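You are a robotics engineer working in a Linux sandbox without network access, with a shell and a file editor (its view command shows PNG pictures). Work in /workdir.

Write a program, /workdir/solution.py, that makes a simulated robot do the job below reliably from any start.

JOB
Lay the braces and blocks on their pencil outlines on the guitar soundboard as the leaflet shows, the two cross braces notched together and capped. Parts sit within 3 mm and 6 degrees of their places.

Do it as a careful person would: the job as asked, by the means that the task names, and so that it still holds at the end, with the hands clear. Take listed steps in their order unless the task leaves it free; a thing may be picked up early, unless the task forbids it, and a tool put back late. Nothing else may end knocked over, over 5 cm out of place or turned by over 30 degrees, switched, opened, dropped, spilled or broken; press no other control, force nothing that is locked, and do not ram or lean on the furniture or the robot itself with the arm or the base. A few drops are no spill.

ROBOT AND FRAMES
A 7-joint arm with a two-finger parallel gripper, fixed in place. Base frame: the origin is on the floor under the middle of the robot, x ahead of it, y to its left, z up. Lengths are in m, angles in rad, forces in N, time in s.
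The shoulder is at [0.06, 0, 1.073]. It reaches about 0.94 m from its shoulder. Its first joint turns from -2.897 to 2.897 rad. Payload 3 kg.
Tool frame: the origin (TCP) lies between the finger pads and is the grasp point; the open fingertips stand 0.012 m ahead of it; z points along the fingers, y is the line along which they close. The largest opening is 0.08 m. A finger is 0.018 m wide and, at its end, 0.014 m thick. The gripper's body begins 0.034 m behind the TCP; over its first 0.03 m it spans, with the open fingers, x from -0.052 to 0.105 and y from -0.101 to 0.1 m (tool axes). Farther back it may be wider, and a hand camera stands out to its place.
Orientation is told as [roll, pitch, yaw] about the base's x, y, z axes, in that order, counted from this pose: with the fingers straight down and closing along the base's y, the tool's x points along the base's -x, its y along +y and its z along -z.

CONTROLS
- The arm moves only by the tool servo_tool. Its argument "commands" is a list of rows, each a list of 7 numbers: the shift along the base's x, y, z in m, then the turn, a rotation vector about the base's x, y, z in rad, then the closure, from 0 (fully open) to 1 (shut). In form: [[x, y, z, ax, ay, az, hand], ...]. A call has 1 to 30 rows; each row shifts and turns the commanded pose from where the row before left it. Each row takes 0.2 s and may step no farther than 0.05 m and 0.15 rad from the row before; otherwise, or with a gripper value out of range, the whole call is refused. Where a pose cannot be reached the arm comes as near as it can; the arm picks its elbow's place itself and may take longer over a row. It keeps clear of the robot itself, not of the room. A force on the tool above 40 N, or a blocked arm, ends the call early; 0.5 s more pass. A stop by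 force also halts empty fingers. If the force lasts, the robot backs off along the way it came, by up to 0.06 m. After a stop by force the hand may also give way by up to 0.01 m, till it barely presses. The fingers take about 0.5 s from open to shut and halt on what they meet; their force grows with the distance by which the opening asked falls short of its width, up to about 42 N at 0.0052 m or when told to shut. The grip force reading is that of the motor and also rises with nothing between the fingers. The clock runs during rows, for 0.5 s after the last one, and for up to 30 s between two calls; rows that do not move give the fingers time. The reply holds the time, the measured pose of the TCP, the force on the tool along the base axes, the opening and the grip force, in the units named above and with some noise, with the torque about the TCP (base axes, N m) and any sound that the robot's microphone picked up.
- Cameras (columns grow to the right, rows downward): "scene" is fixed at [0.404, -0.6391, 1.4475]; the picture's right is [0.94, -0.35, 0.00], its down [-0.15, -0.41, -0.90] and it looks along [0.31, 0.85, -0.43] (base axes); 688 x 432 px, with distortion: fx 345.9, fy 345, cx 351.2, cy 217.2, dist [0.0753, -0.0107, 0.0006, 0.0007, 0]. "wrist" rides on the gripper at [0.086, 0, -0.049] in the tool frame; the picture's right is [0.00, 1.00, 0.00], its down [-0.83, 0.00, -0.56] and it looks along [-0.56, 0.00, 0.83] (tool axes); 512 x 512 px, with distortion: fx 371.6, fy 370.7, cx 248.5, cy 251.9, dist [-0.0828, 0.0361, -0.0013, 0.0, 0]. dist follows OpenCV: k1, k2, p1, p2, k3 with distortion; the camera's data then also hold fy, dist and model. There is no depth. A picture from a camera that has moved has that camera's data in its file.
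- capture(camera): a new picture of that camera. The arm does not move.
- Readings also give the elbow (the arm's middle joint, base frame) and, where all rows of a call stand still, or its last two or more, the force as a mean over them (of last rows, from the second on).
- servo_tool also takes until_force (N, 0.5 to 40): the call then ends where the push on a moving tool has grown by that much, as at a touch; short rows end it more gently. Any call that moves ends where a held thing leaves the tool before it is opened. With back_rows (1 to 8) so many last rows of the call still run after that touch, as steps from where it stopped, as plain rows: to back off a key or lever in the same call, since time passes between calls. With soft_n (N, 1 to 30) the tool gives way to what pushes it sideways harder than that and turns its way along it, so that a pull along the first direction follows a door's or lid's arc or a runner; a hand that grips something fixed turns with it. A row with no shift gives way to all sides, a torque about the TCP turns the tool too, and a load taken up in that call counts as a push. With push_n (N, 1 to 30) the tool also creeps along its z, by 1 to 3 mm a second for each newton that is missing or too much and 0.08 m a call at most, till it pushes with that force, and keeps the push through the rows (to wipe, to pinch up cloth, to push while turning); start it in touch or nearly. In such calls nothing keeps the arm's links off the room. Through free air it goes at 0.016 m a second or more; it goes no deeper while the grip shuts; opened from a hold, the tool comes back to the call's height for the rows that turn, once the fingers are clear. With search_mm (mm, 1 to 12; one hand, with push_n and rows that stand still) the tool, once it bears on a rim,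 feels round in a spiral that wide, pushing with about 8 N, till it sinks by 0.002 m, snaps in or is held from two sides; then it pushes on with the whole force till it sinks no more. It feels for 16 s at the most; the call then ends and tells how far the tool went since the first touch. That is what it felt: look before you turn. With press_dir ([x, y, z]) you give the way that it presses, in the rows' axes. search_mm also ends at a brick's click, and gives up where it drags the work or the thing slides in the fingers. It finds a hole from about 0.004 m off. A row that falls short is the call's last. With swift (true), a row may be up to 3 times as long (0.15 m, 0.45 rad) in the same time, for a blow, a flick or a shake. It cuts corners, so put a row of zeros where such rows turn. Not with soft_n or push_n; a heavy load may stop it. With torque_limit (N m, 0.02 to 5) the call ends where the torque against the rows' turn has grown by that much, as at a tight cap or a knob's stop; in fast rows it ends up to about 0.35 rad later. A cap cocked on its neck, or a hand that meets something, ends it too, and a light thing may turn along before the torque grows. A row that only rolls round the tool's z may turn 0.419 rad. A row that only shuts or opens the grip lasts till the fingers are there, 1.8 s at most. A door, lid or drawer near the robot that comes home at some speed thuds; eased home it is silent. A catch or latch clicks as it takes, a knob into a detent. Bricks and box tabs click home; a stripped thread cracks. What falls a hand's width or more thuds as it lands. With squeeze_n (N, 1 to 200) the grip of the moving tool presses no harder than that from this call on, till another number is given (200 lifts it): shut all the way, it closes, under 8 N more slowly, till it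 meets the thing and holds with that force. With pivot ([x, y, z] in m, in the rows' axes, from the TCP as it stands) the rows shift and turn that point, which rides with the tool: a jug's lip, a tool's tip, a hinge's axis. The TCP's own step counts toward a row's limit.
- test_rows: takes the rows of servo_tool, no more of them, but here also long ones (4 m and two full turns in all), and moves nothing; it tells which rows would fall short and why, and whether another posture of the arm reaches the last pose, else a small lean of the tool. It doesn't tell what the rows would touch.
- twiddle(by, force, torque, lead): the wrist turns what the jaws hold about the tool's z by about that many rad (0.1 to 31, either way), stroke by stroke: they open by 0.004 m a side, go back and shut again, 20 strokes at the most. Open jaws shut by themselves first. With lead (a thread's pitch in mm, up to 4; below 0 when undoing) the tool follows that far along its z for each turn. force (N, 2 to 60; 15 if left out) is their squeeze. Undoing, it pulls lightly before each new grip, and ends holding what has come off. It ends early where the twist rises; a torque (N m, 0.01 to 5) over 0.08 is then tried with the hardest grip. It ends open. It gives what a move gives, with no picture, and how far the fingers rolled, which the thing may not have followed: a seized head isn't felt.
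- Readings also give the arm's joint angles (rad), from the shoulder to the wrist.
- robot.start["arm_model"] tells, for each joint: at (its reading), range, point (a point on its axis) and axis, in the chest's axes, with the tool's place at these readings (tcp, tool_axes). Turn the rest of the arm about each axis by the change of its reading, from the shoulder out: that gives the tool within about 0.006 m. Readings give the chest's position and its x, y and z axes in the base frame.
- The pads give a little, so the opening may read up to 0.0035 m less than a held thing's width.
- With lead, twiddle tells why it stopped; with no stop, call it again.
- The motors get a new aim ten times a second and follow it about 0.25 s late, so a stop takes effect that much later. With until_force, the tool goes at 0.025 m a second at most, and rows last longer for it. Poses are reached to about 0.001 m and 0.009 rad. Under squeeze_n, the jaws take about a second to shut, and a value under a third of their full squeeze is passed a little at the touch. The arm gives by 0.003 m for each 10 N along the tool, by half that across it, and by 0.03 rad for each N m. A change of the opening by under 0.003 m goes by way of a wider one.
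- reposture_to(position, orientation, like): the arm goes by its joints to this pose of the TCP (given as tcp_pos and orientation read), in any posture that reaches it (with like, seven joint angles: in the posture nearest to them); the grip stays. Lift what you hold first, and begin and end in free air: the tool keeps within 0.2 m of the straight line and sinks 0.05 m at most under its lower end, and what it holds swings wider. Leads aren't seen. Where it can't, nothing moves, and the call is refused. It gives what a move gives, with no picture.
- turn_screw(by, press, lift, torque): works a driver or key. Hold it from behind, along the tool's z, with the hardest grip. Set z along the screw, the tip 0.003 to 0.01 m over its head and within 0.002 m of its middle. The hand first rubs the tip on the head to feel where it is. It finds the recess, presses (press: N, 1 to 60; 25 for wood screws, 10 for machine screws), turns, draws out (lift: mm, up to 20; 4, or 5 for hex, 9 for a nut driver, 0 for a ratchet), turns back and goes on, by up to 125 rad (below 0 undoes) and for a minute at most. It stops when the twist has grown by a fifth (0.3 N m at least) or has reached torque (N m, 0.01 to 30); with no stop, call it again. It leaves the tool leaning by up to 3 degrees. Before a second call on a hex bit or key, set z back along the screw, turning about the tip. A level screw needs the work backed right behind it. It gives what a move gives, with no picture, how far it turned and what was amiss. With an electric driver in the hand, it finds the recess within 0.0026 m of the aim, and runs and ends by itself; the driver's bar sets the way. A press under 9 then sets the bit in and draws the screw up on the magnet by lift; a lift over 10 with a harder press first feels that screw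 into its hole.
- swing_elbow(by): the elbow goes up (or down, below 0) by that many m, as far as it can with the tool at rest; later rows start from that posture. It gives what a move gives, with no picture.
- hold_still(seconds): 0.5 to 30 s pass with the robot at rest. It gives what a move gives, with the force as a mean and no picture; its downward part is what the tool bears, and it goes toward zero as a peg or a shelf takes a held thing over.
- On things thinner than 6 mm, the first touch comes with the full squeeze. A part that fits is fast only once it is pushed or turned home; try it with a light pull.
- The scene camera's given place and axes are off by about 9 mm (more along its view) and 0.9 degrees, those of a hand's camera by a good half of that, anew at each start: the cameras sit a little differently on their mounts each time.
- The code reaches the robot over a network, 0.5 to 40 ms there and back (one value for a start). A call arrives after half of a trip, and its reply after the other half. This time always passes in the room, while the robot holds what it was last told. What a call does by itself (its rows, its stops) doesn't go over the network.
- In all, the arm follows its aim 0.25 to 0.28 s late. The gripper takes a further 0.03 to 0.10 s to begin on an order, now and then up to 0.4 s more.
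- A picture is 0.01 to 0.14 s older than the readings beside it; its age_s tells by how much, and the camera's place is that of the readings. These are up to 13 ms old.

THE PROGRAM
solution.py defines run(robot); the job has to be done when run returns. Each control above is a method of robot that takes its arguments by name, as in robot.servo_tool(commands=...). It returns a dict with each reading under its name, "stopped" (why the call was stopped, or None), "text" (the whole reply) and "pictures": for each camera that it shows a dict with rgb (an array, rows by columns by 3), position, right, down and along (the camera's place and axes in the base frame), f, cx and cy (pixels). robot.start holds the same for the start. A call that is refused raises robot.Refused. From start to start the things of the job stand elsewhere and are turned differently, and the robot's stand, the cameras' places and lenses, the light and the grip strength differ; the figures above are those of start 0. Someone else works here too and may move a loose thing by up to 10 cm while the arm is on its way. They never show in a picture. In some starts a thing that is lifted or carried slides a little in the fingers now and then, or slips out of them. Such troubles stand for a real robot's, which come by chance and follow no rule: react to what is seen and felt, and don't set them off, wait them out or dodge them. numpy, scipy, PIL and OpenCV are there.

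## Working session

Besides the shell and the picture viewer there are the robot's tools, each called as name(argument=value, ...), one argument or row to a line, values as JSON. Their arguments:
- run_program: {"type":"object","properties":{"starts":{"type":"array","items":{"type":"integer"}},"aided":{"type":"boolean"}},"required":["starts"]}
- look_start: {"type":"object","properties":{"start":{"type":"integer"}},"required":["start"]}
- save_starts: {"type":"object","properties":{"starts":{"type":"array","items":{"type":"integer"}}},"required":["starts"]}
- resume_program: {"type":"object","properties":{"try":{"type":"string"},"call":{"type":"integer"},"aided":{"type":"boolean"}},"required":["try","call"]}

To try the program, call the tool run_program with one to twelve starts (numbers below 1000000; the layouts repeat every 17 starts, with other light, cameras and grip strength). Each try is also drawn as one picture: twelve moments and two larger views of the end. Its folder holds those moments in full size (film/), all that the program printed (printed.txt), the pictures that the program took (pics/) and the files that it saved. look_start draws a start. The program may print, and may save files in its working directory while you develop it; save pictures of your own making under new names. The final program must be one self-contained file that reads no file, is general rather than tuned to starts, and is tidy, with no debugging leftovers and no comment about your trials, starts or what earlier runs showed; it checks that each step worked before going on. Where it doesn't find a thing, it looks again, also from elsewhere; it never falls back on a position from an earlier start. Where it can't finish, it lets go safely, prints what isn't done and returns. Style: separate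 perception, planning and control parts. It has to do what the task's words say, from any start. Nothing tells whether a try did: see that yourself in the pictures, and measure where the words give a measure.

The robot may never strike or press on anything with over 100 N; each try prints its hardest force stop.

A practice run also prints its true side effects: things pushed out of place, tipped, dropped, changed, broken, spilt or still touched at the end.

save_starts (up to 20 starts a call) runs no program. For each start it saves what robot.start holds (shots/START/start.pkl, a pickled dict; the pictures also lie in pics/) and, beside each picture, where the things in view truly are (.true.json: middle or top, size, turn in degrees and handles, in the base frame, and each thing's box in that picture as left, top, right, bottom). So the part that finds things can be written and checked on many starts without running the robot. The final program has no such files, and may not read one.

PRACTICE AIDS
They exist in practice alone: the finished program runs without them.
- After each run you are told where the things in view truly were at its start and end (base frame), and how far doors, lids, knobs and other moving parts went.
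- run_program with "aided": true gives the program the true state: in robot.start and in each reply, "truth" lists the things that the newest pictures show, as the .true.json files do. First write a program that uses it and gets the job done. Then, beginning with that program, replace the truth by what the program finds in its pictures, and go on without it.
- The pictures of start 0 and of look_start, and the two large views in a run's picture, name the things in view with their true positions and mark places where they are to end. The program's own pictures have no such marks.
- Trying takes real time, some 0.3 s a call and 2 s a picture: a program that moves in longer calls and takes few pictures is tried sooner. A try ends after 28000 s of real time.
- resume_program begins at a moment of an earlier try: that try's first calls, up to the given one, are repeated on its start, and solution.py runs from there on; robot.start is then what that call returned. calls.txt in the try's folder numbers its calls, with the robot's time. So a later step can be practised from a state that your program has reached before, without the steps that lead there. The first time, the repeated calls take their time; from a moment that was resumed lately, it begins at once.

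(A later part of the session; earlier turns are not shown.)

```bash
cd /workdir; cat src/55_room.py
```

```text
# ======================================================================================
# Planning: clearances, routes and grasps
# ======================================================================================

def box_points(x_range, y_range, z_range, spacing):
    """Points on the surface of a box."""
    ticks = [np.linspace(low, high, int(abs(high - low) / spacing) + 2) for low, high in (x_range, y_range, z_range)]
    points = np.stack(np.meshgrid(*ticks, indexing="ij"), axis=-1)
    outer = np.ones(points.shape[:3], bool)
    outer[1:-1, 1:-1, 1:-1] = False
    return points[outer]


@functools.cache
def finger_points(shut, opening):
    """The room (tool frame) that the fingers need between two openings."""
    tip = box_points((-0.0095, 0.0095), (shut / 2 + 0.001, opening / 2 + 0.0155), (-0.010, FINGERTIP), 0.003)
    root = box_points((-0.013, 0.013), (shut / 2 + 0.001, opening / 2 + 0.028), (-0.034, -0.012), 0.005)
    return np.vstack([tip, root, tip * (1, -1, 1), root * (1, -1, 1)])


HAND_BODY = np.vstack([box_points((-0.056, 0.109), (-0.105, 0.105), (-0.07, -0.034), 0.006),
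                       box_points((-0.06, 0.06), (-0.06, 0.06), (-0.26, -0.07), 0.015)])
ARM_GIRTH = 0.075 * unit(box_points((-1, 1), (-1, 1), (-1, 0), 0.45) - (0, 0, 0.01))


class Room:
    """A height map of the bench with the parts on it."""

    def __init__(self, bench, parts):
        self.bench, self.heights = bench, bench.ground.copy()
        self.to_board = inverse(bench.board)
        for part in parts:
            local = apply(self.to_board @ part.pose, part.shape.skin(0.7 * MM))
            np.maximum.at(self.heights, self.cells(local), local[:, 2])

    def berth(self):
        """The heights down to which the fingers keep a good distance from the parts and the bench's steps."""
        ground = self.bench.ground
        return np.maximum(widened(np.where(self.heights > ground, self.heights + 2 * MM, ground), 3), widened(ground, 7))

    def cells(self, local):
        grid = self.bench.grid
        return tuple(np.clip(np.round((local[:, :2] - grid.origin) / grid.cell).astype(int),
                             0, np.array(grid.shape) - 1).T)

    def gap(self, pose, points, heights=None):
        """How far the points, given in this pose's frame, can sink before one of them touches."""
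        local = apply(self.to_board @ pose, points)
        return (local[:, 2] - (self.heights if heights is None else heights)[self.cells(local)]).min()

    def admits(self, tool, shut, opening):
        return self.gap(tool, finger_points(shut, opening)) > 0.7 * MM and self.gap(tool, HAND_BODY) > 3 * MM

    def crowds(self, tool, shut, opening):
        return self.gap(tool, finger_points(shut, opening), self.berth) < 0

    def reached(self, arm, *tools):
        """Whether the arm gets to all these poses with its forearm clear."""
        return all((joints := arm.posture(tool)) is not None
                   and self.gap(np.eye(4), (arm.forearm(joints)[:, None] + ARM_GIRTH).reshape(-1, 3)) > 0
                   for tool in tools)

    def worked_at(self, arm, tool):
        """Whether the arm gets to this pose from above."""
        return self.reached(arm, tool, shift(z=LIFT) @ tool, overlooking(tool))


LIFT = 0.025                # how far the tool goes straight up from a grasp


def overlooking(tool):
    return stood_off(shift(z=0.06) @ tool)


def plan_route(arm, room, start, goal, points):
    """Tool poses from start to goal: up, across and down, as low as is safe.

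    points (tool frame) are all that moves with the tool.  None if no route is in reach.
    """
    margin, first, last = 0.025, heading_and_lean(start), heading_and_lean(goal)
    middle = apply(room.bench.board, (-0.02, 0, start[2, 3] - room.bench.board[2, 3]))
    detours = [[], [tool_pose(goal[:3, 3], *first)], [tool_pose(start[:3, 3], *last)],
               [tool_pose(middle, *first), tool_pose(middle, *last)],
               [tool_pose(middle, first[0]), tool_pose(middle, last[0])]]
    routes = []
    for number, detour in enumerate(detours):
        stops = [start, *detour, goal]
        swept = [start] + [p for a, b in zip(stops, stops[1:]) for p in between(a, b, 0.012, 0.06)]
        height = max([p[2, 3] + margin - gap for p in swept if (gap := room.gap(p, points)) < margin], default=0)
        route = [stood_off(shift(z=max(0, height - p[2, 3])) @ p) for p in stops]
        routes.append((max(height, min(start[2, 3], goal[2, 3])) + 0.01 * number, route))
    for _, route in sorted(routes, key=lambda option: option[0]):
        if room.reached(arm, *(p for a, b in zip(route, route[1:]) for p in between(a, b, 0.08, 0.35))):
            return route + [goal]
    return None


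@dataclass
class Move:
    """A part, how the tool holds it, and where it is then laid down."""
    part: Part
    hold: np.ndarray        # the tool's pose in the part's frame
    goal: np.ndarray
    width: float
    opening: float
    cost: float
    askew: float = 0.0      # how far the pads have to roll the part as they shut on it
    support: Part = None    # the block that it is laid on

    @property
    def pick(self):
        """The tool's pose at the grip; from the side it is a little high, so that the part rolls clear of its support."""
        if not self.askew:
            return self.part.pose @ self.hold
        rolled = levelled(self.part) @ self.part.shape.turned(turn(x=self.askew)[:3, :3])
        return rolled @ shift(y=-np.sign(self.askew) * 0.38 * self.part.shape.size[2]) @ self.hold


RELEASE_GAP = 0.005
WIDEST_GRIP = 0.06
LEAST_CONTACT = 6 * MM ** 2
EASY = 4.5                  # the cost up to which a move is made without looking for a better way
SLIDE_REACH = 0.006         # a part that is this near to its goal is slid there


@functools.cache
def holds(shape, stance, turning):
    """The ways to hold a part that is to be set down in this stance, the best first.

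    Each is a cost, the width between the fingers and (cost, tool pose) for several depths.
    """
    options = []
    for quarter in range(4):
        facing = inverse(shape.stances[stance]) @ turn(z=quarter * np.pi / 2)
        span, width, _ = np.abs(facing[:3, :3].T) @ shape.size
        if width > WIDEST_GRIP:
            continue
        if shape in BLOCKS and not stance:
            found = block_holds(shape, span, quarter % 2)
        else:
            found = (turning_holds if turning else bar_holds)(shape, facing)
        for cost, tools in found:
            tools = [(extra, facing @ tool @ FINGERS_DOWN) for extra, tool in tools]
            options.append((cost + quarter % 2 * (0.5 if shape in BLOCKS else 3), width,
                            [t for t in tools if apply(inverse(t[1]), shape.corners)[:, 2].min() > -0.03]))
    return sorted(options, key=lambda option: option[0])


def block_holds(shape, span, by_its_ends):
    """Near the top at any lean; for a block that lies flat, also toward the face that is up."""
    for lean, side in itertools.product(np.radians((0, 8, 16, 24, 32, 37, 40, 43, 46, 50, 55)), (1, -1)):
        for offset in span / 2 + np.array([-0.004, 0, 0.003]) if by_its_ends and lean > 0.6 else [0]:
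            yield 6 * lean + offset / 0.03, [(extra, shift(side * offset, 0, shape.size[2] - depth) @ turn(y=side * lean))
                                             for extra, depth in ((0, 0.011), (0.1, 0.005), (0.2, 0.018))]


def bar_holds(shape, facing):
    """With the fingertips down beside the bar; a grip on its top edge or its very end is the last resort."""
    x, y, z = apply(inverse(facing), shape.skin(0.001)).T
    end = x.max()
    inner = [offset for offset in np.arange(-0.14, 0.141, 0.01) if abs(offset) < max(end - 0.012, MM)]
    for offset in inner + [side * (end + out) for side in (1, -1) for out in (-0.006, -0.002, 0.002, 0.004) if end + out > MM]:
        top = min(z[(np.abs(x - offset) < 0.005) & (side * y > y.max() - 0.2 * MM)].max(initial=0) for side in (1, -1))
        deepest = np.clip(0.25 * top, MM, 2.5 * MM)
        for lean in np.radians((0, -10, 10, -20, 20, -30, -40)):
            for extra, tips in ((0, np.arange(deepest, top - 2.4 * MM, 1.2 * MM)),
                                (EASY, [top - 2 * MM] if top > 2.99 * MM else [])):
                yield (6 * abs(lean) + abs(offset) / 0.015 + extra + EASY * (offset not in inner),
                       [(2.5 * (tip - deepest) / top, shift(offset, 0, tip + 0.0095 * abs(np.sin(lean)))
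                         @ turn(y=lean) @ shift(z=FINGERTIP)) for tip in tips])


def turning_holds(shape, facing):
    """With a corner of the pads on a short part's ends, so that the hand can turn it over."""
    corners = apply(inverse(facing), shape.corners)
    middle = corners[corners[:, 1] > corners[:, 1].max() - 0.1 * MM].mean(axis=0) * (1, 0, 1)
    for lean, side in itertools.product(np.radians((38, 42, 46, 50, 55, 60, 66)), (1, -1)):
        yield lean, [(100 * along - 300 * depth + 1,
                      shift(*middle) @ turn(y=side * lean) @ shift(side * along, 0, FINGERTIP - depth))
                     for along, depth in itertools.product((0.005, 0.0065, 0.008), (0.0007, 0.0015, 0.0025))]


def pad_contact(shape, hold):
    """The area in which the pads touch the part, on the side where it is less."""
    skin, areas = apply(inverse(hold), shape.skin(0.001)), []
    for side in (1, -1):
        x, y, z = skin.T
        patch = skin[(side * y > y.max() - 0.2 * MM) & (np.abs(x) < 0.009) & (z < FINGERTIP), ::2]
        areas.append(cv2.contourArea(cv2.convexHull(np.float32(patch))) if len(patch) else 0)
    return min(areas)


class Grasps:
    """The ways to take a part where it lies and set it down in a stance; the room must not hold the part."""

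    def __init__(self, arm, room, part, stance=0):
        self.arm, self.room, self.part = arm, room, part
        self.holds = holds(part.shape, stance, stance != part.stance)
        self.twins = [twin for twin in part.shape.twins
                      if (part.pose @ twin @ inverse(part.shape.stances[stance]))[2, 2] > -0.45]
        self.picks = functools.cache(self.picks)

    def picks(self, number):
        """(cost, twin, hold, opening) of those holds of one kind that fit the part where it lies."""
        room, picks = self.room, []
        cost, width, depths = self.holds[number]
        for twin, (extra, hold) in itertools.product(self.twins, depths):
            pick = self.part.pose @ twin @ hold
            setbacks = self.part.setbacks_at(Move, pick)
            if pick[2, 2] < -0.5 and abs(pick[2, 1]) < 0.45 and setbacks < 3:
                spare = next((s for s in (0.012, 0.007) if room.admits(pick, width, width + s)), None)
                if spare and pad_contact(self.part.shape, hold) > LEAST_CONTACT and room.worked_at(self.arm, pick):
                    risk = (spare < 0.01) + room.crowds(pick, width, width + spare) + 2.5 * setbacks
                    awkwardness = strain(pick) + 3 * (1 + pick[2, 2]) + 2 * abs(pick[2, 1])
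                    picks.append((cost + extra + risk + awkwardness, twin, hold, width + spare))
        return sorted(picks, key=lambda pick: pick[0])

    def any(self, limit=np.inf):
        """Whether the part can be taken at all, or at a cost under this limit."""
        return any(pick[0] < limit for number, (least, _, _) in enumerate(self.holds) if least < limit
                   for pick in self.picks(number))

    def move_to(self, goal, limit=np.inf):
        """The best move that also fits the part at this goal, or None."""
        room, best = self.room, None
        for number, (least, width, _) in enumerate(self.holds):
            if least >= limit:
                break
            for cost, twin, hold, opening in self.picks(number):
                place = goal @ hold
                if cost < limit and room.admits(place, width, width + RELEASE_GAP):
                    cost += strain(place) + room.crowds(place, width, width + RELEASE_GAP)
                    if cost < limit and room.worked_at(self.arm, place):
                        best, limit = Move(self.part, twin @ hold, goal @ inverse(twin), width, opening, cost), cost
        return best


def strain(tool):
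    """The cost of a wrist that is wound far round, and of an arm that is tightly folded."""
    lifted = shift(z=LIFT) @ tool
    return 0.1 * abs(heading_and_lean(tool)[0] - azimuth(tool[:3, 3]) - 0.6) + 120 * np.linalg.norm(stood_off(lifted) - lifted)


def plan_grasp(arm, room, part, goal, limit=np.inf):
    return Grasps(arm, room, part).move_to(goal, limit)


def roomy_spots(room, size, parts):
    """Level frames where a part of this size has room, the best first."""
    bench, scored = room.bench, []
    taken = np.vstack([apply(inverse(bench.board) @ p.pose, p.shape.skin(0.02))[:, :2] for p in parts]
                      + [along_outline(WORKBOARD, 0.02)[0]])
    length, width = size[:2] + (0.012, 0.024)
    around = box_points((-length / 2, length / 2), (-width / 2, width / 2), (0, 0.001), 0.004)
    for rank, spot in flat_spots(bench, size):
        corners = placed_outline(spot, rectangle(min(length, 0.12 + 0.3 * length), width))
        if room.gap(bench.board @ spot, around) > -0.5 * MM and apply(spot, around)[:, 0].min() > BENCH_FRONT:
            scored.append((rank - np.linalg.norm(corners[:, None] - taken, axis=2).min(), bench.board @ spot))
    chosen = []
    for _, spot in sorted(scored, key=lambda option: option[0]):
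        if len(chosen) < 64 and not any(np.abs((spot - other) * (0.1, 0.1, 0.1, 1)).max() < 0.05 for other in chosen):
            chosen.append(spot)
    return chosen


def flat_spots(bench, size):
    """Level frames at many headings on bare felt, else on the soundboard."""
    foot = rectangle(min(size[0], 0.1 + 0.3 * size[0]) + 0.02, size[1] + 0.02)
    surfaces = [(mat @ shift(z=MAT_Z), 0) for mat in bench.mats] + [(shift(y=-0.11), 1)]
    for (surface, rank), x, y, eighth in itertools.product(surfaces, np.arange(-0.12, 0.121, 0.03),
                                                          np.arange(-0.075, 0.076, 0.015), range(8)):
        spot = surface @ shift(x, y) @ turn(z=eighth * np.pi / 4)
        if np.allclose(bench.ground_at(placed_outline(spot, foot)), spot[2, 3]):
            yield rank, spot


def settlings(size, turned):
    """(cost, pose) of the ways to let a part go; one that is turned over may be left to drop the last bit."""
    if not turned:
        return [(0, np.eye(4))]
    options = []
    for share, drop in itertools.product((0, 0.45, -0.45, 0.7, -0.7), (0, 0.002, 0.004, 0.006)):
        edge, angle = shift(y=-np.sign(share) * size[1] / 2), share * np.arctan2(size[1], size[2])
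        if drop == 0 or size[2] < 0.02:
            options.append((2 * abs(share) + 300 * drop, shift(z=drop) @ edge @ turn(x=angle) @ inverse(edge)))
    return sorted(options, key=lambda option: option[0])


def plan_parking(arm, bench, parts, part, stance, suits=lambda pose: True, spots=64):
    """A move that sets the part down on a free spot in this stance, where that suits what is to follow."""
    others, rest = [other for other in parts if other is not part], part.shape.stances[stance]
    grasps, best = Grasps(arm, Room(bench, others), part, stance), None
    size = np.abs(rest[:3, :3]) @ part.shape.size
    for rank, spot in enumerate(roomy_spots(grasps.room, size, others)[:spots]):
        if best and (rank % 16 == 0 or best.cost < 1):
            break
        for handicap, settling in settlings(size, stance != part.stance):
            move = grasps.move_to(spot @ settling @ rest, best.cost - handicap - 0.3 if best else np.inf)
            if move and suits(spot @ rest):
                best = replace(move, cost=move.cost + handicap)
    return best


SIDE_OPENING = 0.05


def side_grips(arm, room, part, most_askew=45, margin=0.0):
    """Grips from the side on a fallen bar that lies high up, the flattest first; their goal is left open."""
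    width, side = part.shape.size[1], -np.sign(part.pose[2, 1])
    for askew, offset, facing in itertools.product(range(24, most_askew + 1, 3), (0.045, -0.045, 0.034, -0.034), (0, np.pi)):
        hold = shift(offset, 0, FINGERTIP + 0.5 * MM) @ turn(z=facing) @ FINGERS_DOWN
        move = Move(part, hold, None, width, SIDE_OPENING, 1.0, side * np.radians(askew))
        if (part.setbacks_at(Move, move.pick) < 3 and room.gap(move.pick, HAND_BODY) > 3 * MM + margin
                and room.admits(move.pick, width, SIDE_OPENING) and room.worked_at(arm, move.pick)):
            yield move


def plan_side_grip(arm, bench, others, part):
    """The move that takes a fallen bar from the top of a block and stands it on a free spot."""
    room = Room(bench, others)
    for move in itertools.islice(side_grips(arm, room, part), 4):
        for spot in roomy_spots(room, part.shape.size, others):
            move.goal = shift(z=3 * MM) @ spot @ turn(x=np.sign(move.askew) * np.radians(8))
            place = move.goal @ move.hold
            if strain(place) < 0.3 and room.admits(shift(z=2 * MM) @ place, move.width, 0.024) and room.worked_at(arm, place):
                return move
    return None


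def plan_turning(arm, bench, others, part):
    """The move that takes a fallen block, or a short part by its ends, and sets it down a quarter turn on."""
    upside_down = part.shape.stances[part.stance][2, 2] < 0
    return plan_parking(arm, bench, others + [part], part, int(upside_down), spots=24)


def plan_perching(arm, grasps, block, suits):
    """The move that lays a fallen part across the top of a block, where that suits what is to follow."""
    shape = grasps.part.shape
    balanced = shape.stances[grasps.part.stance] @ shift(-shape.skin(0.001)[:, 0].mean())
    for heading in np.radians((90, -90, 65, -65, 115, -115)):
        goal = upright(block).pose @ turn(z=heading) @ shift(z=block.shape.size[2]) @ balanced
        if (move := grasps.move_to(goal)) and suits(goal):
            return replace(move, support=block)
    return None


def plan_raising(arm, bench, parts, part):
    """The next step in standing a fallen part up.

    A block or a short part is turned over in the hand, and a long bar is gripped from the side.
    Where the hand has no room to lean for that, the part first goes to a free spot or on top of a block.
    """
    def suits(pose, most_askew=39):
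        lying = Part(part.shape, pose)
        if short:
            return plan_turning(arm, bench, others, lying)
        return len(list(itertools.islice(side_grips(arm, grasps.room, lying, most_askew, 2 * MM), 2))) == 2

    others, short = [other for other in parts if other is not part], part.shape.size[0] < WIDEST_GRIP
    grasps = Grasps(arm, Room(bench, others), part, part.stance)
    move = (plan_turning if short else plan_side_grip)(arm, bench, others, part)
    if move or not grasps.any():
        return move
    blocks = sorted((p for p in others if p.shape in BLOCKS and part.shape not in BLOCKS),
                    key=lambda p: (p.stance, p.shape is TAIL))
    for block in blocks:
        if abs(block.pose[2, 2]) > 0.999 and (move := plan_perching(arm, grasps, block, suits)):
            return move
    if short and (move := plan_parking(arm, bench, parts, part, part.stance, suits, spots=16)):
        return move
    for block, most_askew in itertools.product(blocks, (33, 39)):
        if move := plan_parking(arm, bench, parts, block, 0, lambda pose: plan_perching(
                arm, grasps, Part(block.shape, pose), functools.partial(suits, most_askew=most_askew))):
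            return move
    return None


def upright(part):
    return Part(part.shape, max((part.pose @ twin for twin in part.shape.twins), key=lambda pose: pose[2, 2]))


@dataclass
class Drag:
    """A part that the fingers don't get round, and a stroke of the fingertips that pulls it into the open."""
    part: Part
    start: np.ndarray
    end: np.ndarray
    goal: np.ndarray
    opening: float
    support = None


def fingertip_seats(grip, opening):
    """Tool poses over a level frame: with both shut fingertips, or with one of the open hand, which fits a narrower gap."""
    asides = [(0, 0), *(point for radius in (1, 2, 3, 4, 6, 8) for point in circle(radius * MM)[::8])]
    tilts = [turn(x=roll) @ shift(y=opening / 2 + 0.008) for roll in (0.13, 0.21)] if opening else [np.eye(4)]
    for tilt, aside, quarter in itertools.product(tilts, asides, range(4)):
        yield grip @ shift(*aside) @ turn(z=quarter * np.pi / 2) @ tilt @ FINGERS_DOWN


def plan_drag(arm, bench, parts, part):
    """Pull the part till it can be gripped: sideways by one end, along its length, or along the workboard's end."""
    room, alone = Room(bench, [other for other in parts if other is not part]), Room(bench, [part])
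    if Grasps(arm, room, part, part.stance).any(EASY):
        return None
    level, size, second_best = part.level, part.shape.size, None
    core = (part.shape.skin(0.003) - part.shape.middle) * (1 - 3 * MM / size) + part.shape.middle
    grips = [level @ shift(end * (size[0] / 2 - 0.002)) @ turn(z=np.pi / 2) for end in (1, -1)]
    grips += [level, frame(part.middle, bench.board[:3, :3])]

    @functools.cache
    def starts(number, opening):
        fingers = finger_points(opening, opening)
        tools = (shift(z=-alone.gap(tool, fingers)) @ tool for tool in fingertip_seats(grips[number], opening))
        return [tool for tool in tools if part.setbacks_at(Drag, tool) < 3
                and room.admits(tool, opening, opening) and room.worked_at(arm, tool)]

    distances = (0.012, 0.02, *np.arange(0.035, 0.36, 0.02))
    for opening, distance, side, number in itertools.product((0, 0.075, 0.06, 0.045), distances, (1, -1), range(len(grips))):
        motions = [shift(*side * way * grips[number][:3, 0]) for way in np.linspace(0, distance, 12)]
        moved = Part(part.shape, motions[-1] @ part.pose)
        if (apply(room.to_board, moved.middle)[0] < BENCH_FRONT + 0.02
                or min(room.gap(motion @ part.pose, core) for motion in motions) < -MM):
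            continue
        start = next((tool for tool in starts(number, opening) if room.worked_at(arm, motions[-1] @ tool)
                      and all(room.admits(motion @ tool, opening, opening) for motion in motions)), None)
        if start is not None:
            drag = Drag(part, start, motions[-1] @ start, moved.pose, opening)
            grasps = Grasps(arm, room, moved, part.stance)
            if grasps.any(EASY):
                return drag
            second_best = second_best or (drag if grasps.any() else None)
    return second_best


def plan_move(arm, bench, parts, loose, part, goal):
    """The next step toward the goal: straight there, by way of a free spot, or to clear the way."""
    def clear_away(other):
        for _ in parts:
            other = next((p for p in parts if p is not other and covers(bench, p, other)), other)
        return plan_parking(arm, bench, parts, other, other.stance) or plan_drag(arm, bench, parts, other)

    def make_room(movable, enough):
        near = [other for other in movable if min(np.linalg.norm(other.middle[:2] - p[:2])
                                                  for p in (part.middle, goal[:3, 3])) < 0.2]
        return next(filter(None, map(clear_away, in_the_way(bench, others, near, part, enough))), None)

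    others = [other for other in parts if other is not part]
    room, neighbours = Room(bench, others), [other for other in loose if other is not part]
    if not lies_at(part, goal, SLIDE_REACH):
        for other in neighbours:
            if (covers(bench, other, part)
                    or Room(bench, [other]).gap(goal @ shift(z=MM), widened_skin(part.shape, 0.7 * MM)) < 0):
                return clear_away(other)
    if part.stance:
        return (plan_raising(arm, bench, parts, part)
                or make_room(neighbours, lambda cleared: Grasps(arm, cleared, part, part.stance).any(EASY))
                or plan_drag(arm, bench, parts, part))
    direct = plan_grasp(arm, room, part, goal)
    if direct and (direct.cost < EASY or lies_at(part, goal, SLIDE_REACH)):
        return direct
    if move := make_room([other for other in neighbours if other.shape in BLOCKS or not direct],
                         lambda cleared: plan_grasp(arm, cleared, part, goal, EASY if direct else np.inf)):
        return move
    if Grasps(arm, room, Part(part.shape, goal)).any(EASY):
        direct = plan_parking(arm, bench, parts, part, 0, spots=32,
                              suits=lambda spot: plan_grasp(arm, room, Part(part.shape, spot), goal, EASY)) or direct
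    return direct or plan_drag(arm, bench, parts, part)


def in_the_way(bench, others, movable, part, enough):
    """As few of the movable parts as have to go for the room to be enough; none if that doesn't help."""
    def helps(gone):
        return enough(Room(bench, [p for p in others if p not in gone]))

    gone = sorted(movable, key=lambda p: np.linalg.norm(p.middle - part.middle))
    if not gone or not helps(gone):
        return []
    for other in gone[::-1]:
        if helps(fewer := [p for p in gone if p is not other]):
            gone = fewer
    return gone


def covers(bench, part, other):
    """Whether the part lies over some of the other."""
    if np.linalg.norm(part.middle - other.middle) > (part.shape.size[0] + other.shape.size[0]) / 2 + 0.02:
        return False
    upper, lower = (Room(bench, [p]).heights for p in (part, other))
    return opened((upper > lower + MM) & (lower > bench.ground), 3).any()


def lap(pose):
    """The foot of the notch of a cross brace in this pose."""
    return apply(pose, (NOTCH_AT, 0, 0))


def widened_skin(shape, by):
    return (shape.skin(0.002) - shape.middle) * (1 + np.array([2 * by, 2 * by, 0]) / shape.size) + shape.middle


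def roomy_side(room, move):
    """The small level shift from the goal at which the part comes down clear of its neighbours."""
    skin, fingers = widened_skin(move.part.shape, 3.5 * MM), finger_points(move.width, move.width + 0.003)
    shifts = [np.eye(4)] + [shift(*offset) for radius in (2 * MM, 3.5 * MM) for offset in circle(radius)[::4]]
    return max(shifts, key=lambda aside: min(room.gap(aside @ move.goal, skin), -3 * MM,
                                             room.gap(aside @ move.goal @ move.hold, fingers)))


def plan_view(arm, room, start, eye, target, points):
    """A tool pose whose camera is at eye, or near it, and aimed at target; None if the arm gets to none."""
    outward = unit((eye - SHOULDER) * (1, 1, 0))
    for out, up in sorted(itertools.product(np.arange(-0.3, 0.16, 0.03), (0, 0.04, 0.08)), key=lambda o: np.hypot(*o)):
        for tool in viewpoints(eye + out * outward + up * UP, target, heading_and_lean(start)[0]):
            if np.allclose(stood_off(tool), tool) and room.gap(tool, points) > 0.025 and room.reached(arm, tool):
                return tool
    return None


def centred(part, tool):
    """The part's pose once the pads have shut on it and lined it up between them."""
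    axes = part.pose[:3, :3]
    across = axes[:, np.abs(tool[:3, 1] @ axes).argmax()]
    across = across * np.sign(across @ tool[:3, 1])
    pivot = tool[:3, 3] + across * ((part.middle - tool[:3, 3]) @ across)
    return shift(*tool[:3, 3]) @ turn(*np.cross(across, tool[:3, 1])) @ shift(*-pivot) @ part.pose


def lies_at(part, goal, within):
    """Whether the part's middle is this near to the goal's, and it is hardly turned against it."""
    gap = part.middle - apply(goal, part.shape.middle)
    turned = min(np.linalg.norm(rotation_vector(inverse(goal) @ part.pose @ twin)) for twin in part.shape.twins)
    return (np.hypot(*gap[:2]) < within and abs(gap[2]) < 2 * MM
            and turned < min(0.03 * within / MM, 3 * within / part.shape.size[0]))
```

```bash
cd /workdir; cat src/00_head.py src/10_drawing.py src/60_control.py
```

```text
"""Lay the braces and blocks on their pencil outlines on a guitar soundboard.

The program has four parts: the job's drawing, perception, planning and control; the
job at the end strings them together in the leaflet's order.  Lengths are in m and angles
in rad unless a table says otherwise.  Poses are 4 x 4 matrices in the robot's base frame.
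The board frame has its origin on the soundboard's face where the cross braces meet,
y toward the neck and z up.
"""
import functools
import itertools
from dataclasses import dataclass, field, replace

import cv2
import numpy as np
from scipy import ndimage
from scipy.spatial.transform import Rotation

MM = 0.001
UP = np.array([0.0, 0.0, 1.0])


class Trouble(Exception):
    """A step didn't go as planned."""


class FellShort(Trouble):
    """The arm didn't get to a pose."""


class Dropped(Exception):
    """A part has slipped out of the fingers."""


# ======================================================================================
# Geometry
# ======================================================================================

def frame(position=(0, 0, 0), axes=None):
    pose = np.eye(4)
    pose[:3, 3] = position
    if axes is not None:
        pose[:3, :3] = axes
    return pose


def shift(x=0.0, y=0.0, z=0.0):
    return frame((x, y, z))


def turn(x=0.0, y=0.0, z=0.0):
    """The pose that turns by this rotation vector."""
    return frame(axes=cv2.Rodrigues(np.array([x, y, z], float))[0])


def twist(step):
    """The pose for a shift and a rotation vector, given as six numbers."""
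    return shift(*step[:3]) @ turn(*step[3:6])


def inverse(pose):
    return frame(-pose[:3, :3].T @ pose[:3, 3], pose[:3, :3].T)


def apply(pose, points):
    return np.asarray(points, float) @ pose[:3, :3].T + pose[:3, 3]


def rotation_vector(axes):
    return Rotation.from_matrix(axes[:3, :3]).as_rotvec()


def wrap(angle):
    return (angle + np.pi) % (2 * np.pi) - np.pi


def unit(vectors):
    return vectors / np.maximum(np.linalg.norm(vectors, axis=-1, keepdims=True), 1e-12)


def at_height(points, z):
    points = np.asarray(points, float)
    return np.concatenate([points, np.full(points.shape[:-1] + (1,), z)], axis=-1)


def rectangle(length, width, x=0.0, y=0.0):
    return np.array([(1, 1), (-1, 1), (-1, -1), (1, -1)]) * (length / 2, width / 2) + (x, y)


def circle(radius, x=0.0, y=0.0):
    angles = np.linspace(0, 2 * np.pi, 32, endpoint=False)
    return np.c_[x + radius * np.cos(angles), y + radius * np.sin(angles)]


def placed_outline(pose, polygon):
    return apply(pose, at_height(polygon, 0))[:, :2]


def along_outline(polygon, spacing):
    """Evenly spaced points on a closed polygon, and its direction at each."""
    points, directions = [], []
    for a, b in zip(polygon, np.roll(polygon, -1, axis=0)):
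        count = max(1, int(np.linalg.norm(b - a) / spacing))
        points.append(a + np.outer((np.arange(count) + 0.5) / count, b - a))
        directions.append(np.tile(unit(b - a), (count, 1)))
    return np.vstack(points), np.vstack(directions)


def encloses(polygon, points):
    """Which of the points (x, y) lie inside the polygon."""
    spokes = (polygon - points[..., None, :]) @ (1, 1j) + 1e-9 * (1 + 1j)
    return np.abs(np.angle(np.roll(spokes, -1, axis=-1) / spokes).sum(axis=-1)) > np.pi


def fill(image, polygon, value):
    """Paint a polygon that is given in (column, row) pixels."""
    corners = np.round(np.clip(polygon, -1e5, 1e5) * 16).astype(np.int32)
    cv2.fillPoly(image, [corners], value, shift=4)


def robust_fit(residuals, guess, prior, scale, rounds=4):
    """Gauss-Newton with Cauchy weights; prior is each number's spread about zero."""
    values = np.array(guess, float)
    for _ in range(rounds):
        errors = residuals(values)
        slopes = np.array([(residuals(values + 1e-6 * e) - errors) / 1e-6
                           for e in np.eye(len(values))]).T
        spread = max(scale, 2 * np.median(np.abs(errors)))
        weights = 1 / (spread ** 2 + errors ** 2)
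        stiffness = 1 / np.square(prior)
        values -= np.linalg.solve(slopes.T @ (slopes * weights[:, None]) + np.diag(stiffness),
                                  slopes.T @ (weights * errors) + stiffness * values)
    return values


# ======================================================================================
# The job's drawing: the parts, their places and the things that they lie among
# ======================================================================================

QUARTER_TURNS = sorted(np.round(Rotation.create_group("O").as_matrix()), key=lambda m: (-m[2, 2], -m[0, 0]))


class Shape:
    """A part's body: a side profile (x, z, in mm) of one width, or a flat plan (x, y).

    Its origin is in the middle of the face that goes on the soundboard.  Twins are the turns
    that leave the body as it is; stances are its poses at rest on the plane z = 0 with the
    long side along x, the upright one first.
    """

    def __init__(self, name, wood, profile, depth, flat=False):
        self.name, self.wood = name, wood
        self.tone = "spruce" if wood == "spruce" else "dark"
        profile = np.array(profile, float) * MM
        depth *= MM
        count = len(profile)
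        if flat:
            ends = [at_height(profile, z) for z in (0, depth)]
        else:
            ends = [at_height(profile, y)[:, [0, 2, 1]] for y in (depth / 2, -depth / 2)]
        self.corners = np.vstack(ends)
        self.size = np.ptp(self.corners, axis=0)
        self.middle = np.array([0, 0, self.size[2] / 2])
        ring = list(range(count))
        self.faces = [ring[::-1], [count + i for i in ring]]
        self.faces += [[i, (i + 1) % count, (i + 1) % count + count, i + count] for i in ring]
        self.normals = unit(np.array([
            np.cross(self.corners[f], np.roll(self.corners[f], -1, axis=0)).sum(axis=0)
            for f in self.faces]))
        self.footprint = profile if flat else rectangle(*self.size[:2])
        sides = {edge: number for number, face in enumerate(self.faces)
                 for edge in zip(face, np.roll(face, -1))}
        self.edges = np.array([(*edge, number, sides[edge[::-1]]) for edge, number in sides.items()])
        self.twins = [twin for twin in (self.turned(axes) for axes in QUARTER_TURNS)
                      if self.distance(twin, np.eye(4)) < 0.1 * MM]
        self.stances = [np.eye(4)]
        for axes in QUARTER_TURNS:
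            spans = np.abs(axes) @ self.size
            stance = shift(z=spans[2] / 2) @ frame(axes=axes) @ shift(*-self.middle)
            if (spans[0] >= spans[1] and spans[2] < 5 * spans[1]
                    and all(self.distance(stance, other) > 0.1 * MM for other in self.stances)):
                self.stances.append(stance)

    @functools.cache
    def skin(self, spacing):
        """Points all over the body's surface."""
        points = []
        for face, normal in zip(self.faces, self.normals):
            corners = self.corners[face]
            along = unit(corners[1] - corners[0])
            axes = frame(corners[0], np.array([along, np.cross(normal, along), normal]).T)
            outline = apply(inverse(axes), corners)[:, :2]
            grid = Grid(axes, *zip(outline.min(axis=0), outline.max(axis=0)), spacing)
            points += [grid.points()[encloses(outline, grid.local(*np.indices(grid.shape)))],
                       along_outline(corners, spacing)[0], corners]
        return np.vstack(points)

    def turned(self, axes):
        return shift(*self.middle) @ frame(axes=axes) @ shift(*-self.middle)

    def distance(self, pose, other):
        """How far the body's corners in one pose are from the nearest ones in the other."""
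        gaps = apply(pose, self.corners)[:, None] - apply(other, self.corners)
        return np.linalg.norm(gaps, axis=2).min(axis=1).max()


def box(name, wood, length, width, height):
    return Shape(name, wood, rectangle(length, height, y=height / 2), width)


def tapered(name, length, width, height):
    end, shoulder = length / 2, 0.3 * length
    return Shape(name, "spruce", [(-end, 0), (end, 0), (end, 2.5), (shoulder, height),
                                  (-shoulder, height), (-end, 2.5)], width)


def cross_brace(name, notch_up, only_notch=False):
    near, far = NOTCH_AT / MM - 4.2, NOTCH_AT / MM + 4.2
    under = [] if notch_up else [(near, 0), (near, 7.7), (far, 7.7), (far, 0)]
    over = [(far, 15), (far, 7.3), (near, 7.3), (near, 15)] if notch_up else []
    if only_notch:
        return Shape(name, "spruce", [(near - 3, 0), *under, (far + 3, 0), (far + 3, 15), *over, (near - 3, 15)], 7)
    return Shape(name, "spruce", [(-150, 0), *under, (150, 0), (150, 2.5), (87, 12.8), (52, 9.8),
                                  (10, 15), *over, (-60, 15), (-113, 12.5), (-150, 2.5)], 7)


NOTCH_AT = -28 * MM
PLATE = Shape("bridge plate", "rosewood", [(-69, -16), (69, -16), (33.8, 16), (-33.8, 16)], 4, True)
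FLAT = box("wide flat brace", "spruce", 168, 16, 5)
STRIP = box("soundhole strip", "spruce", 46, 10, 6)
SHORT = box("short soundhole block", "spruce", 24, 7, 9)
LOWER = cross_brace("lower cross brace", notch_up=True)
UPPER = cross_brace("upper cross brace", notch_up=False)
CAP = box("lap cap", "rosewood", 36, 7, 5)
THICK = tapered("thick upper bar", 194, 10, 16)
TONE = tapered("long tone bar", 204, 6, 12)
FINGER = tapered("finger brace", 50, 6, 10)
NECK = box("neck block", "mahogany", 52, 28, 56)
TAIL = box("tail block", "mahogany", 56, 16, 56)
BLOCKS = (NECK, TAIL)
ON_THE_LAP = (UPPER, CAP)
LOOKALIKES = [(THICK, TONE), (FINGER, STRIP)]
NOTCHES = {LOWER: cross_brace("notch", True, only_notch=True), UPPER: cross_brace("notch", False, only_notch=True)}
RISERS = {shape: box("riser", "walnut", 0.55 * shape.size[0] / MM, 11, 8) for shape in (PLATE, FLAT, STRIP, CAP)}

# In the leaflet's order: shape, x, y, z in mm and turn in degrees, in the board frame.
PLACES = [(shape, shift(x * MM, y * MM, z * MM) @ turn(z=np.radians(angle)))
          for shape, x, y, z, angle in [
    (FLAT, 0, 146, 0, 0), (PLATE, 0, -54, 0, 0),
    (SHORT, 0, 25.6, 0, 0), (STRIP, 52, 90, 0, 90), (STRIP, -52, 90, 0, 90),
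    (LOWER, 20.81, -18.74, 0, -42),
    (UPPER, -20.81, -18.74, 0, -138),
    (CAP, 0, 0, 15, -42),
    (THICK, 0, 123, 0, 0),
    (TONE, 11, -114.9, 0, -12.3), (TONE, -17, -148, 0, -15),
    (FINGER, 98, -46.5, 0, 48), (FINGER, 66.85, -18.35, 0, 48),
    (FINGER, -66.85, -18.35, 0, -48), (FINGER, -98, -46.5, 0, -48),
    (NECK, 0, 174, 0, 0), (TAIL, 0, -195, 0, 0)]]

HALF_SOUNDBOARD = np.array([
    (0, -209), (53, -205), (74, -200), (99, -190), (120, -175), (132, -160), (142, -140),
    (146, -115), (145, -90), (137, -60), (124, -30), (106, 0), (98, 20), (95, 40), (98, 60),
    (107, 90), (112, 115), (109, 140), (103, 160), (91, 175), (77, 185), (57, 190)]) * MM
SOUNDBOARD = np.vstack([HALF_SOUNDBOARD, [(0, 0.1925)], HALF_SOUNDBOARD[:0:-1] * (-1, 1)])
SOUNDHOLE = circle(0.0385, y=0.070)
WORKBOARD = rectangle(0.315, 0.442, y=-0.009)
CLAMPS = [circle(0.012, side * x, y) for side in (1, -1) for x, y in ((0.1165, 0.14), (0.1105, -0.191))]
BENCH_FRONT = -0.204
MAT_SIZE = np.array([0.329, 0.199])
LEAFLET_WIDTH, LEAFLET_DEPTH, LEAFLET_HEIGHT, LEAFLET_SLOPE = 0.415, 0.3, 0.29, 1.8

# Heights over the soundboard's face, and that face's usual height as a first guess.
BENCH_Z, MAT_Z, RISER_Z, WORKBOARD_Z, CLAMP_Z, TRAY_Z = -0.024, -0.012, -0.004, -0.003, 0.007, 0.011
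LAP_Z = 0.015
USUAL_HEIGHT = 0.76

# The robot: tool axes with the fingers down, the hand camera's usual seat, and the shoulder.
FINGERS_DOWN = frame(axes=np.diag([-1.0, 1.0, -1.0]))
CAMERA_SEAT = shift(0.086, 0, -0.049) @ turn(y=-0.598) @ turn(z=np.pi / 2)
SHOULDER = np.array([0.06, 0.0, 1.073])
FINGERTIP, FULL_OPENING = 0.012, 0.08


# ======================================================================================
# Control: the arm and the hand
# ======================================================================================

class Arm:
    """Moves the tool through poses, and keeps the last readings.

    Rows are steps of the commanded pose, which the robot doesn't tell; aim is an estimate
    of it, drawn toward the measured pose after each call.
    """

    def __init__(self, robot):
        self.robot, self.kinematics = robot, Kinematics(robot.start)
        self.reading = robot.start
        self.aim = self.pose
        self.closure = max(0.0, 1 - self.opening / FULL_OPENING)
        self.held_width = None

    @property
    def pose(self):
        axes = Rotation.from_euler("xyz", self.reading["orientation"]).as_matrix()
        return frame(self.reading["tcp_pos"], axes) @ FINGERS_DOWN

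    @property
    def opening(self):
        return self.reading["width"]

    def error(self, goal):
        """The shift and the turn that are left to the goal."""
        return goal[:3, 3] - self.pose[:3, 3], rotation_vector(goal @ inverse(self.pose))

    def send(self, path, **options):
        """One call along a path that begins at the aim; tells why it was stopped, if it was."""
        rows = [[*(b[:3, 3] - a[:3, 3]), *rotation_vector(b @ inverse(a)), self.closure] for a, b in zip(path, path[1:])]
        try:
            self.reading = self.robot.servo_tool(commands=np.array(rows).tolist(), **options)
        except self.robot.Refused as refusal:
            raise Trouble(f"a move was refused: {refusal}") from refusal
        stopped, (gap, spin) = self.reading["stopped"], self.error(path[-1])
        travel = np.abs(path[-1] - path[0]).max()
        if stopped or np.linalg.norm(gap) > 4 * MM or np.linalg.norm(spin) > 0.03:
            share = 1
        else:
            share = 0 if travel == 0 else 0.35 if travel < 0.03 else 0.1
        self.aim = frame(path[-1][:3, 3] - share * gap, (turn(*-share * spin) @ path[-1])[:3, :3])
        if self.held_width and ("left the tool" in (stopped or "") or self.opening < 0.4 * self.held_width):
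            self.held_width = None
            raise Dropped("the part slipped out of the fingers")
        return stopped

    def follow(self, poses, step=0.045, **options):
        """Go through the poses on straight lines; tells why it was stopped, if it was."""
        for _ in range(12):
            path, reached = [self.aim], 0
            for pose in poses:
                path += between(path[-1], pose, step)
                reached += len(path) <= 31
            stopped = self.send(path[:31], **options)
            poses = poses[reached:]
            if stopped or not poses:
                return stopped
        raise FellShort("the arm makes no headway")

    def go(self, poses, step=0.045):
        """Move through free air."""
        for last_try in (False, True):
            stopped = self.follow(poses, step)
            if stopped:
                raise Trouble(f"the arm was stopped: {stopped}")
            gap, spin = self.error(poses[-1])
            if np.linalg.norm(gap) < 0.008 and np.linalg.norm(spin) < 0.06:
                return
            if last_try or np.linalg.norm(gap) > 0.04:
                self.kinematics.missed += poses[-1:] * (not self.tangled)
                raise FellShort("the arm fell short")
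            poses = poses[-1:]

    def rise(self, height, step=0.006):
        self.follow([shift(z=height) @ self.aim], step)

    def travel(self, route, step=0.045):
        """Go along a route leg by leg, keeping the elbow up."""
        for goal in route:
            legs = between(self.aim, goal, 0.35, 1.3)
            for pose in legs if np.abs(goal - self.aim).max() > 0.003 else []:
                self.go([pose], step)
                _, shoulder, swing, elbow = self.reading["joint angles"][:4]
                if abs(swing) > 0.7 and abs(np.sin(swing) * shoulder) > 0.1 and elbow < 2.9:
                    self.try_to(self.robot.swing_elbow, by=0.3)

    def try_to(self, control, **arguments):
        """Call a control that changes the arm's posture; tells whether it was taken."""
        try:
            self.reading = control(**arguments)
        except self.robot.Refused:
            return False
        self.aim = self.pose
        return True

    @property
    def tangled(self):
        """Whether the joints have drifted far from the plain posture."""
        return abs(self.reading["joint angles"][2]) > 1.5

    def untangle(self, bearing):
        """Go up into free air, and into the plain posture over the bench at this bearing."""
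        home = tool_pose(apply(turn(z=bearing), (0.42, 0, -0.07)) + SHOULDER, bearing + 0.5)
        self.rise(LIFT)
        self.follow([stood_off(shift(z=max(0, 0.95 - self.pose[2, 3])) @ self.aim)], 0.03)
        self.follow([frame(home[:3, 3], (turn(z=bearing - azimuth(self.aim[:3, 3])) @ self.aim)[:3, :3])], 0.03)
        if not self.try_to(self.robot.reposture_to, position=home[:3, 3].tolist(), orientation=[0, 0, bearing + 0.5],
                           like=self.kinematics.posture(home).tolist()):
            self.follow([home], 0.03)

    def settle(self, goal, within, tries=5):
        """The joints stick a little, so nudge the tool till it rests near enough."""
        for _ in range(tries):
            self.go([goal])
            gap, spin = self.error(goal)
            if np.abs(gap).max() < within and np.abs(spin).max() < 0.008:
                return

    def feel(self, goal, force, step=0.001):
        """Creep toward the goal till something bears on the tool; tells whether something did."""
        return self.follow([goal], step, until_force=force) is not None

    def open_to(self, opening):
        self.closure, self.held_width = float(np.clip(1 - opening / FULL_OPENING, 0, 1)), None
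        self.send([self.aim] * 3)

    def shut(self, squeeze):
        self.closure = 1.0
        self.send([self.aim] * 5, squeeze_n=squeeze)
        for _ in range(3):
            before = self.opening
            if not self.send([self.aim] * 2) and before - self.opening < 0.7 * MM:
                break
        self.held_width = self.opening

    def move_to(self, goal, room, points, step=0.045):
        """Travel to the goal over all that is in the room; points are what moves with the tool."""
        for last_try in (False, True):
            if last_try or self.tangled:
                self.untangle(azimuth(room.bench.board[:3, 3]))
            route = plan_route(self.kinematics, room, self.aim, goal, points)
            try:
                if route is None:
                    raise FellShort("there is no way for the arm")
                return self.travel(route, step)
            except FellShort:
                if last_try:
                    raise

    def hand_points(self):
        return np.vstack([HAND_BODY, finger_points(0, round(self.opening, 2) + 0.005)])

    def picture(self):
        self.send([self.aim] * 2)
        return View(self.robot.capture(camera="wrist")["pictures"]["wrist"], self.pose, self.opening)
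```

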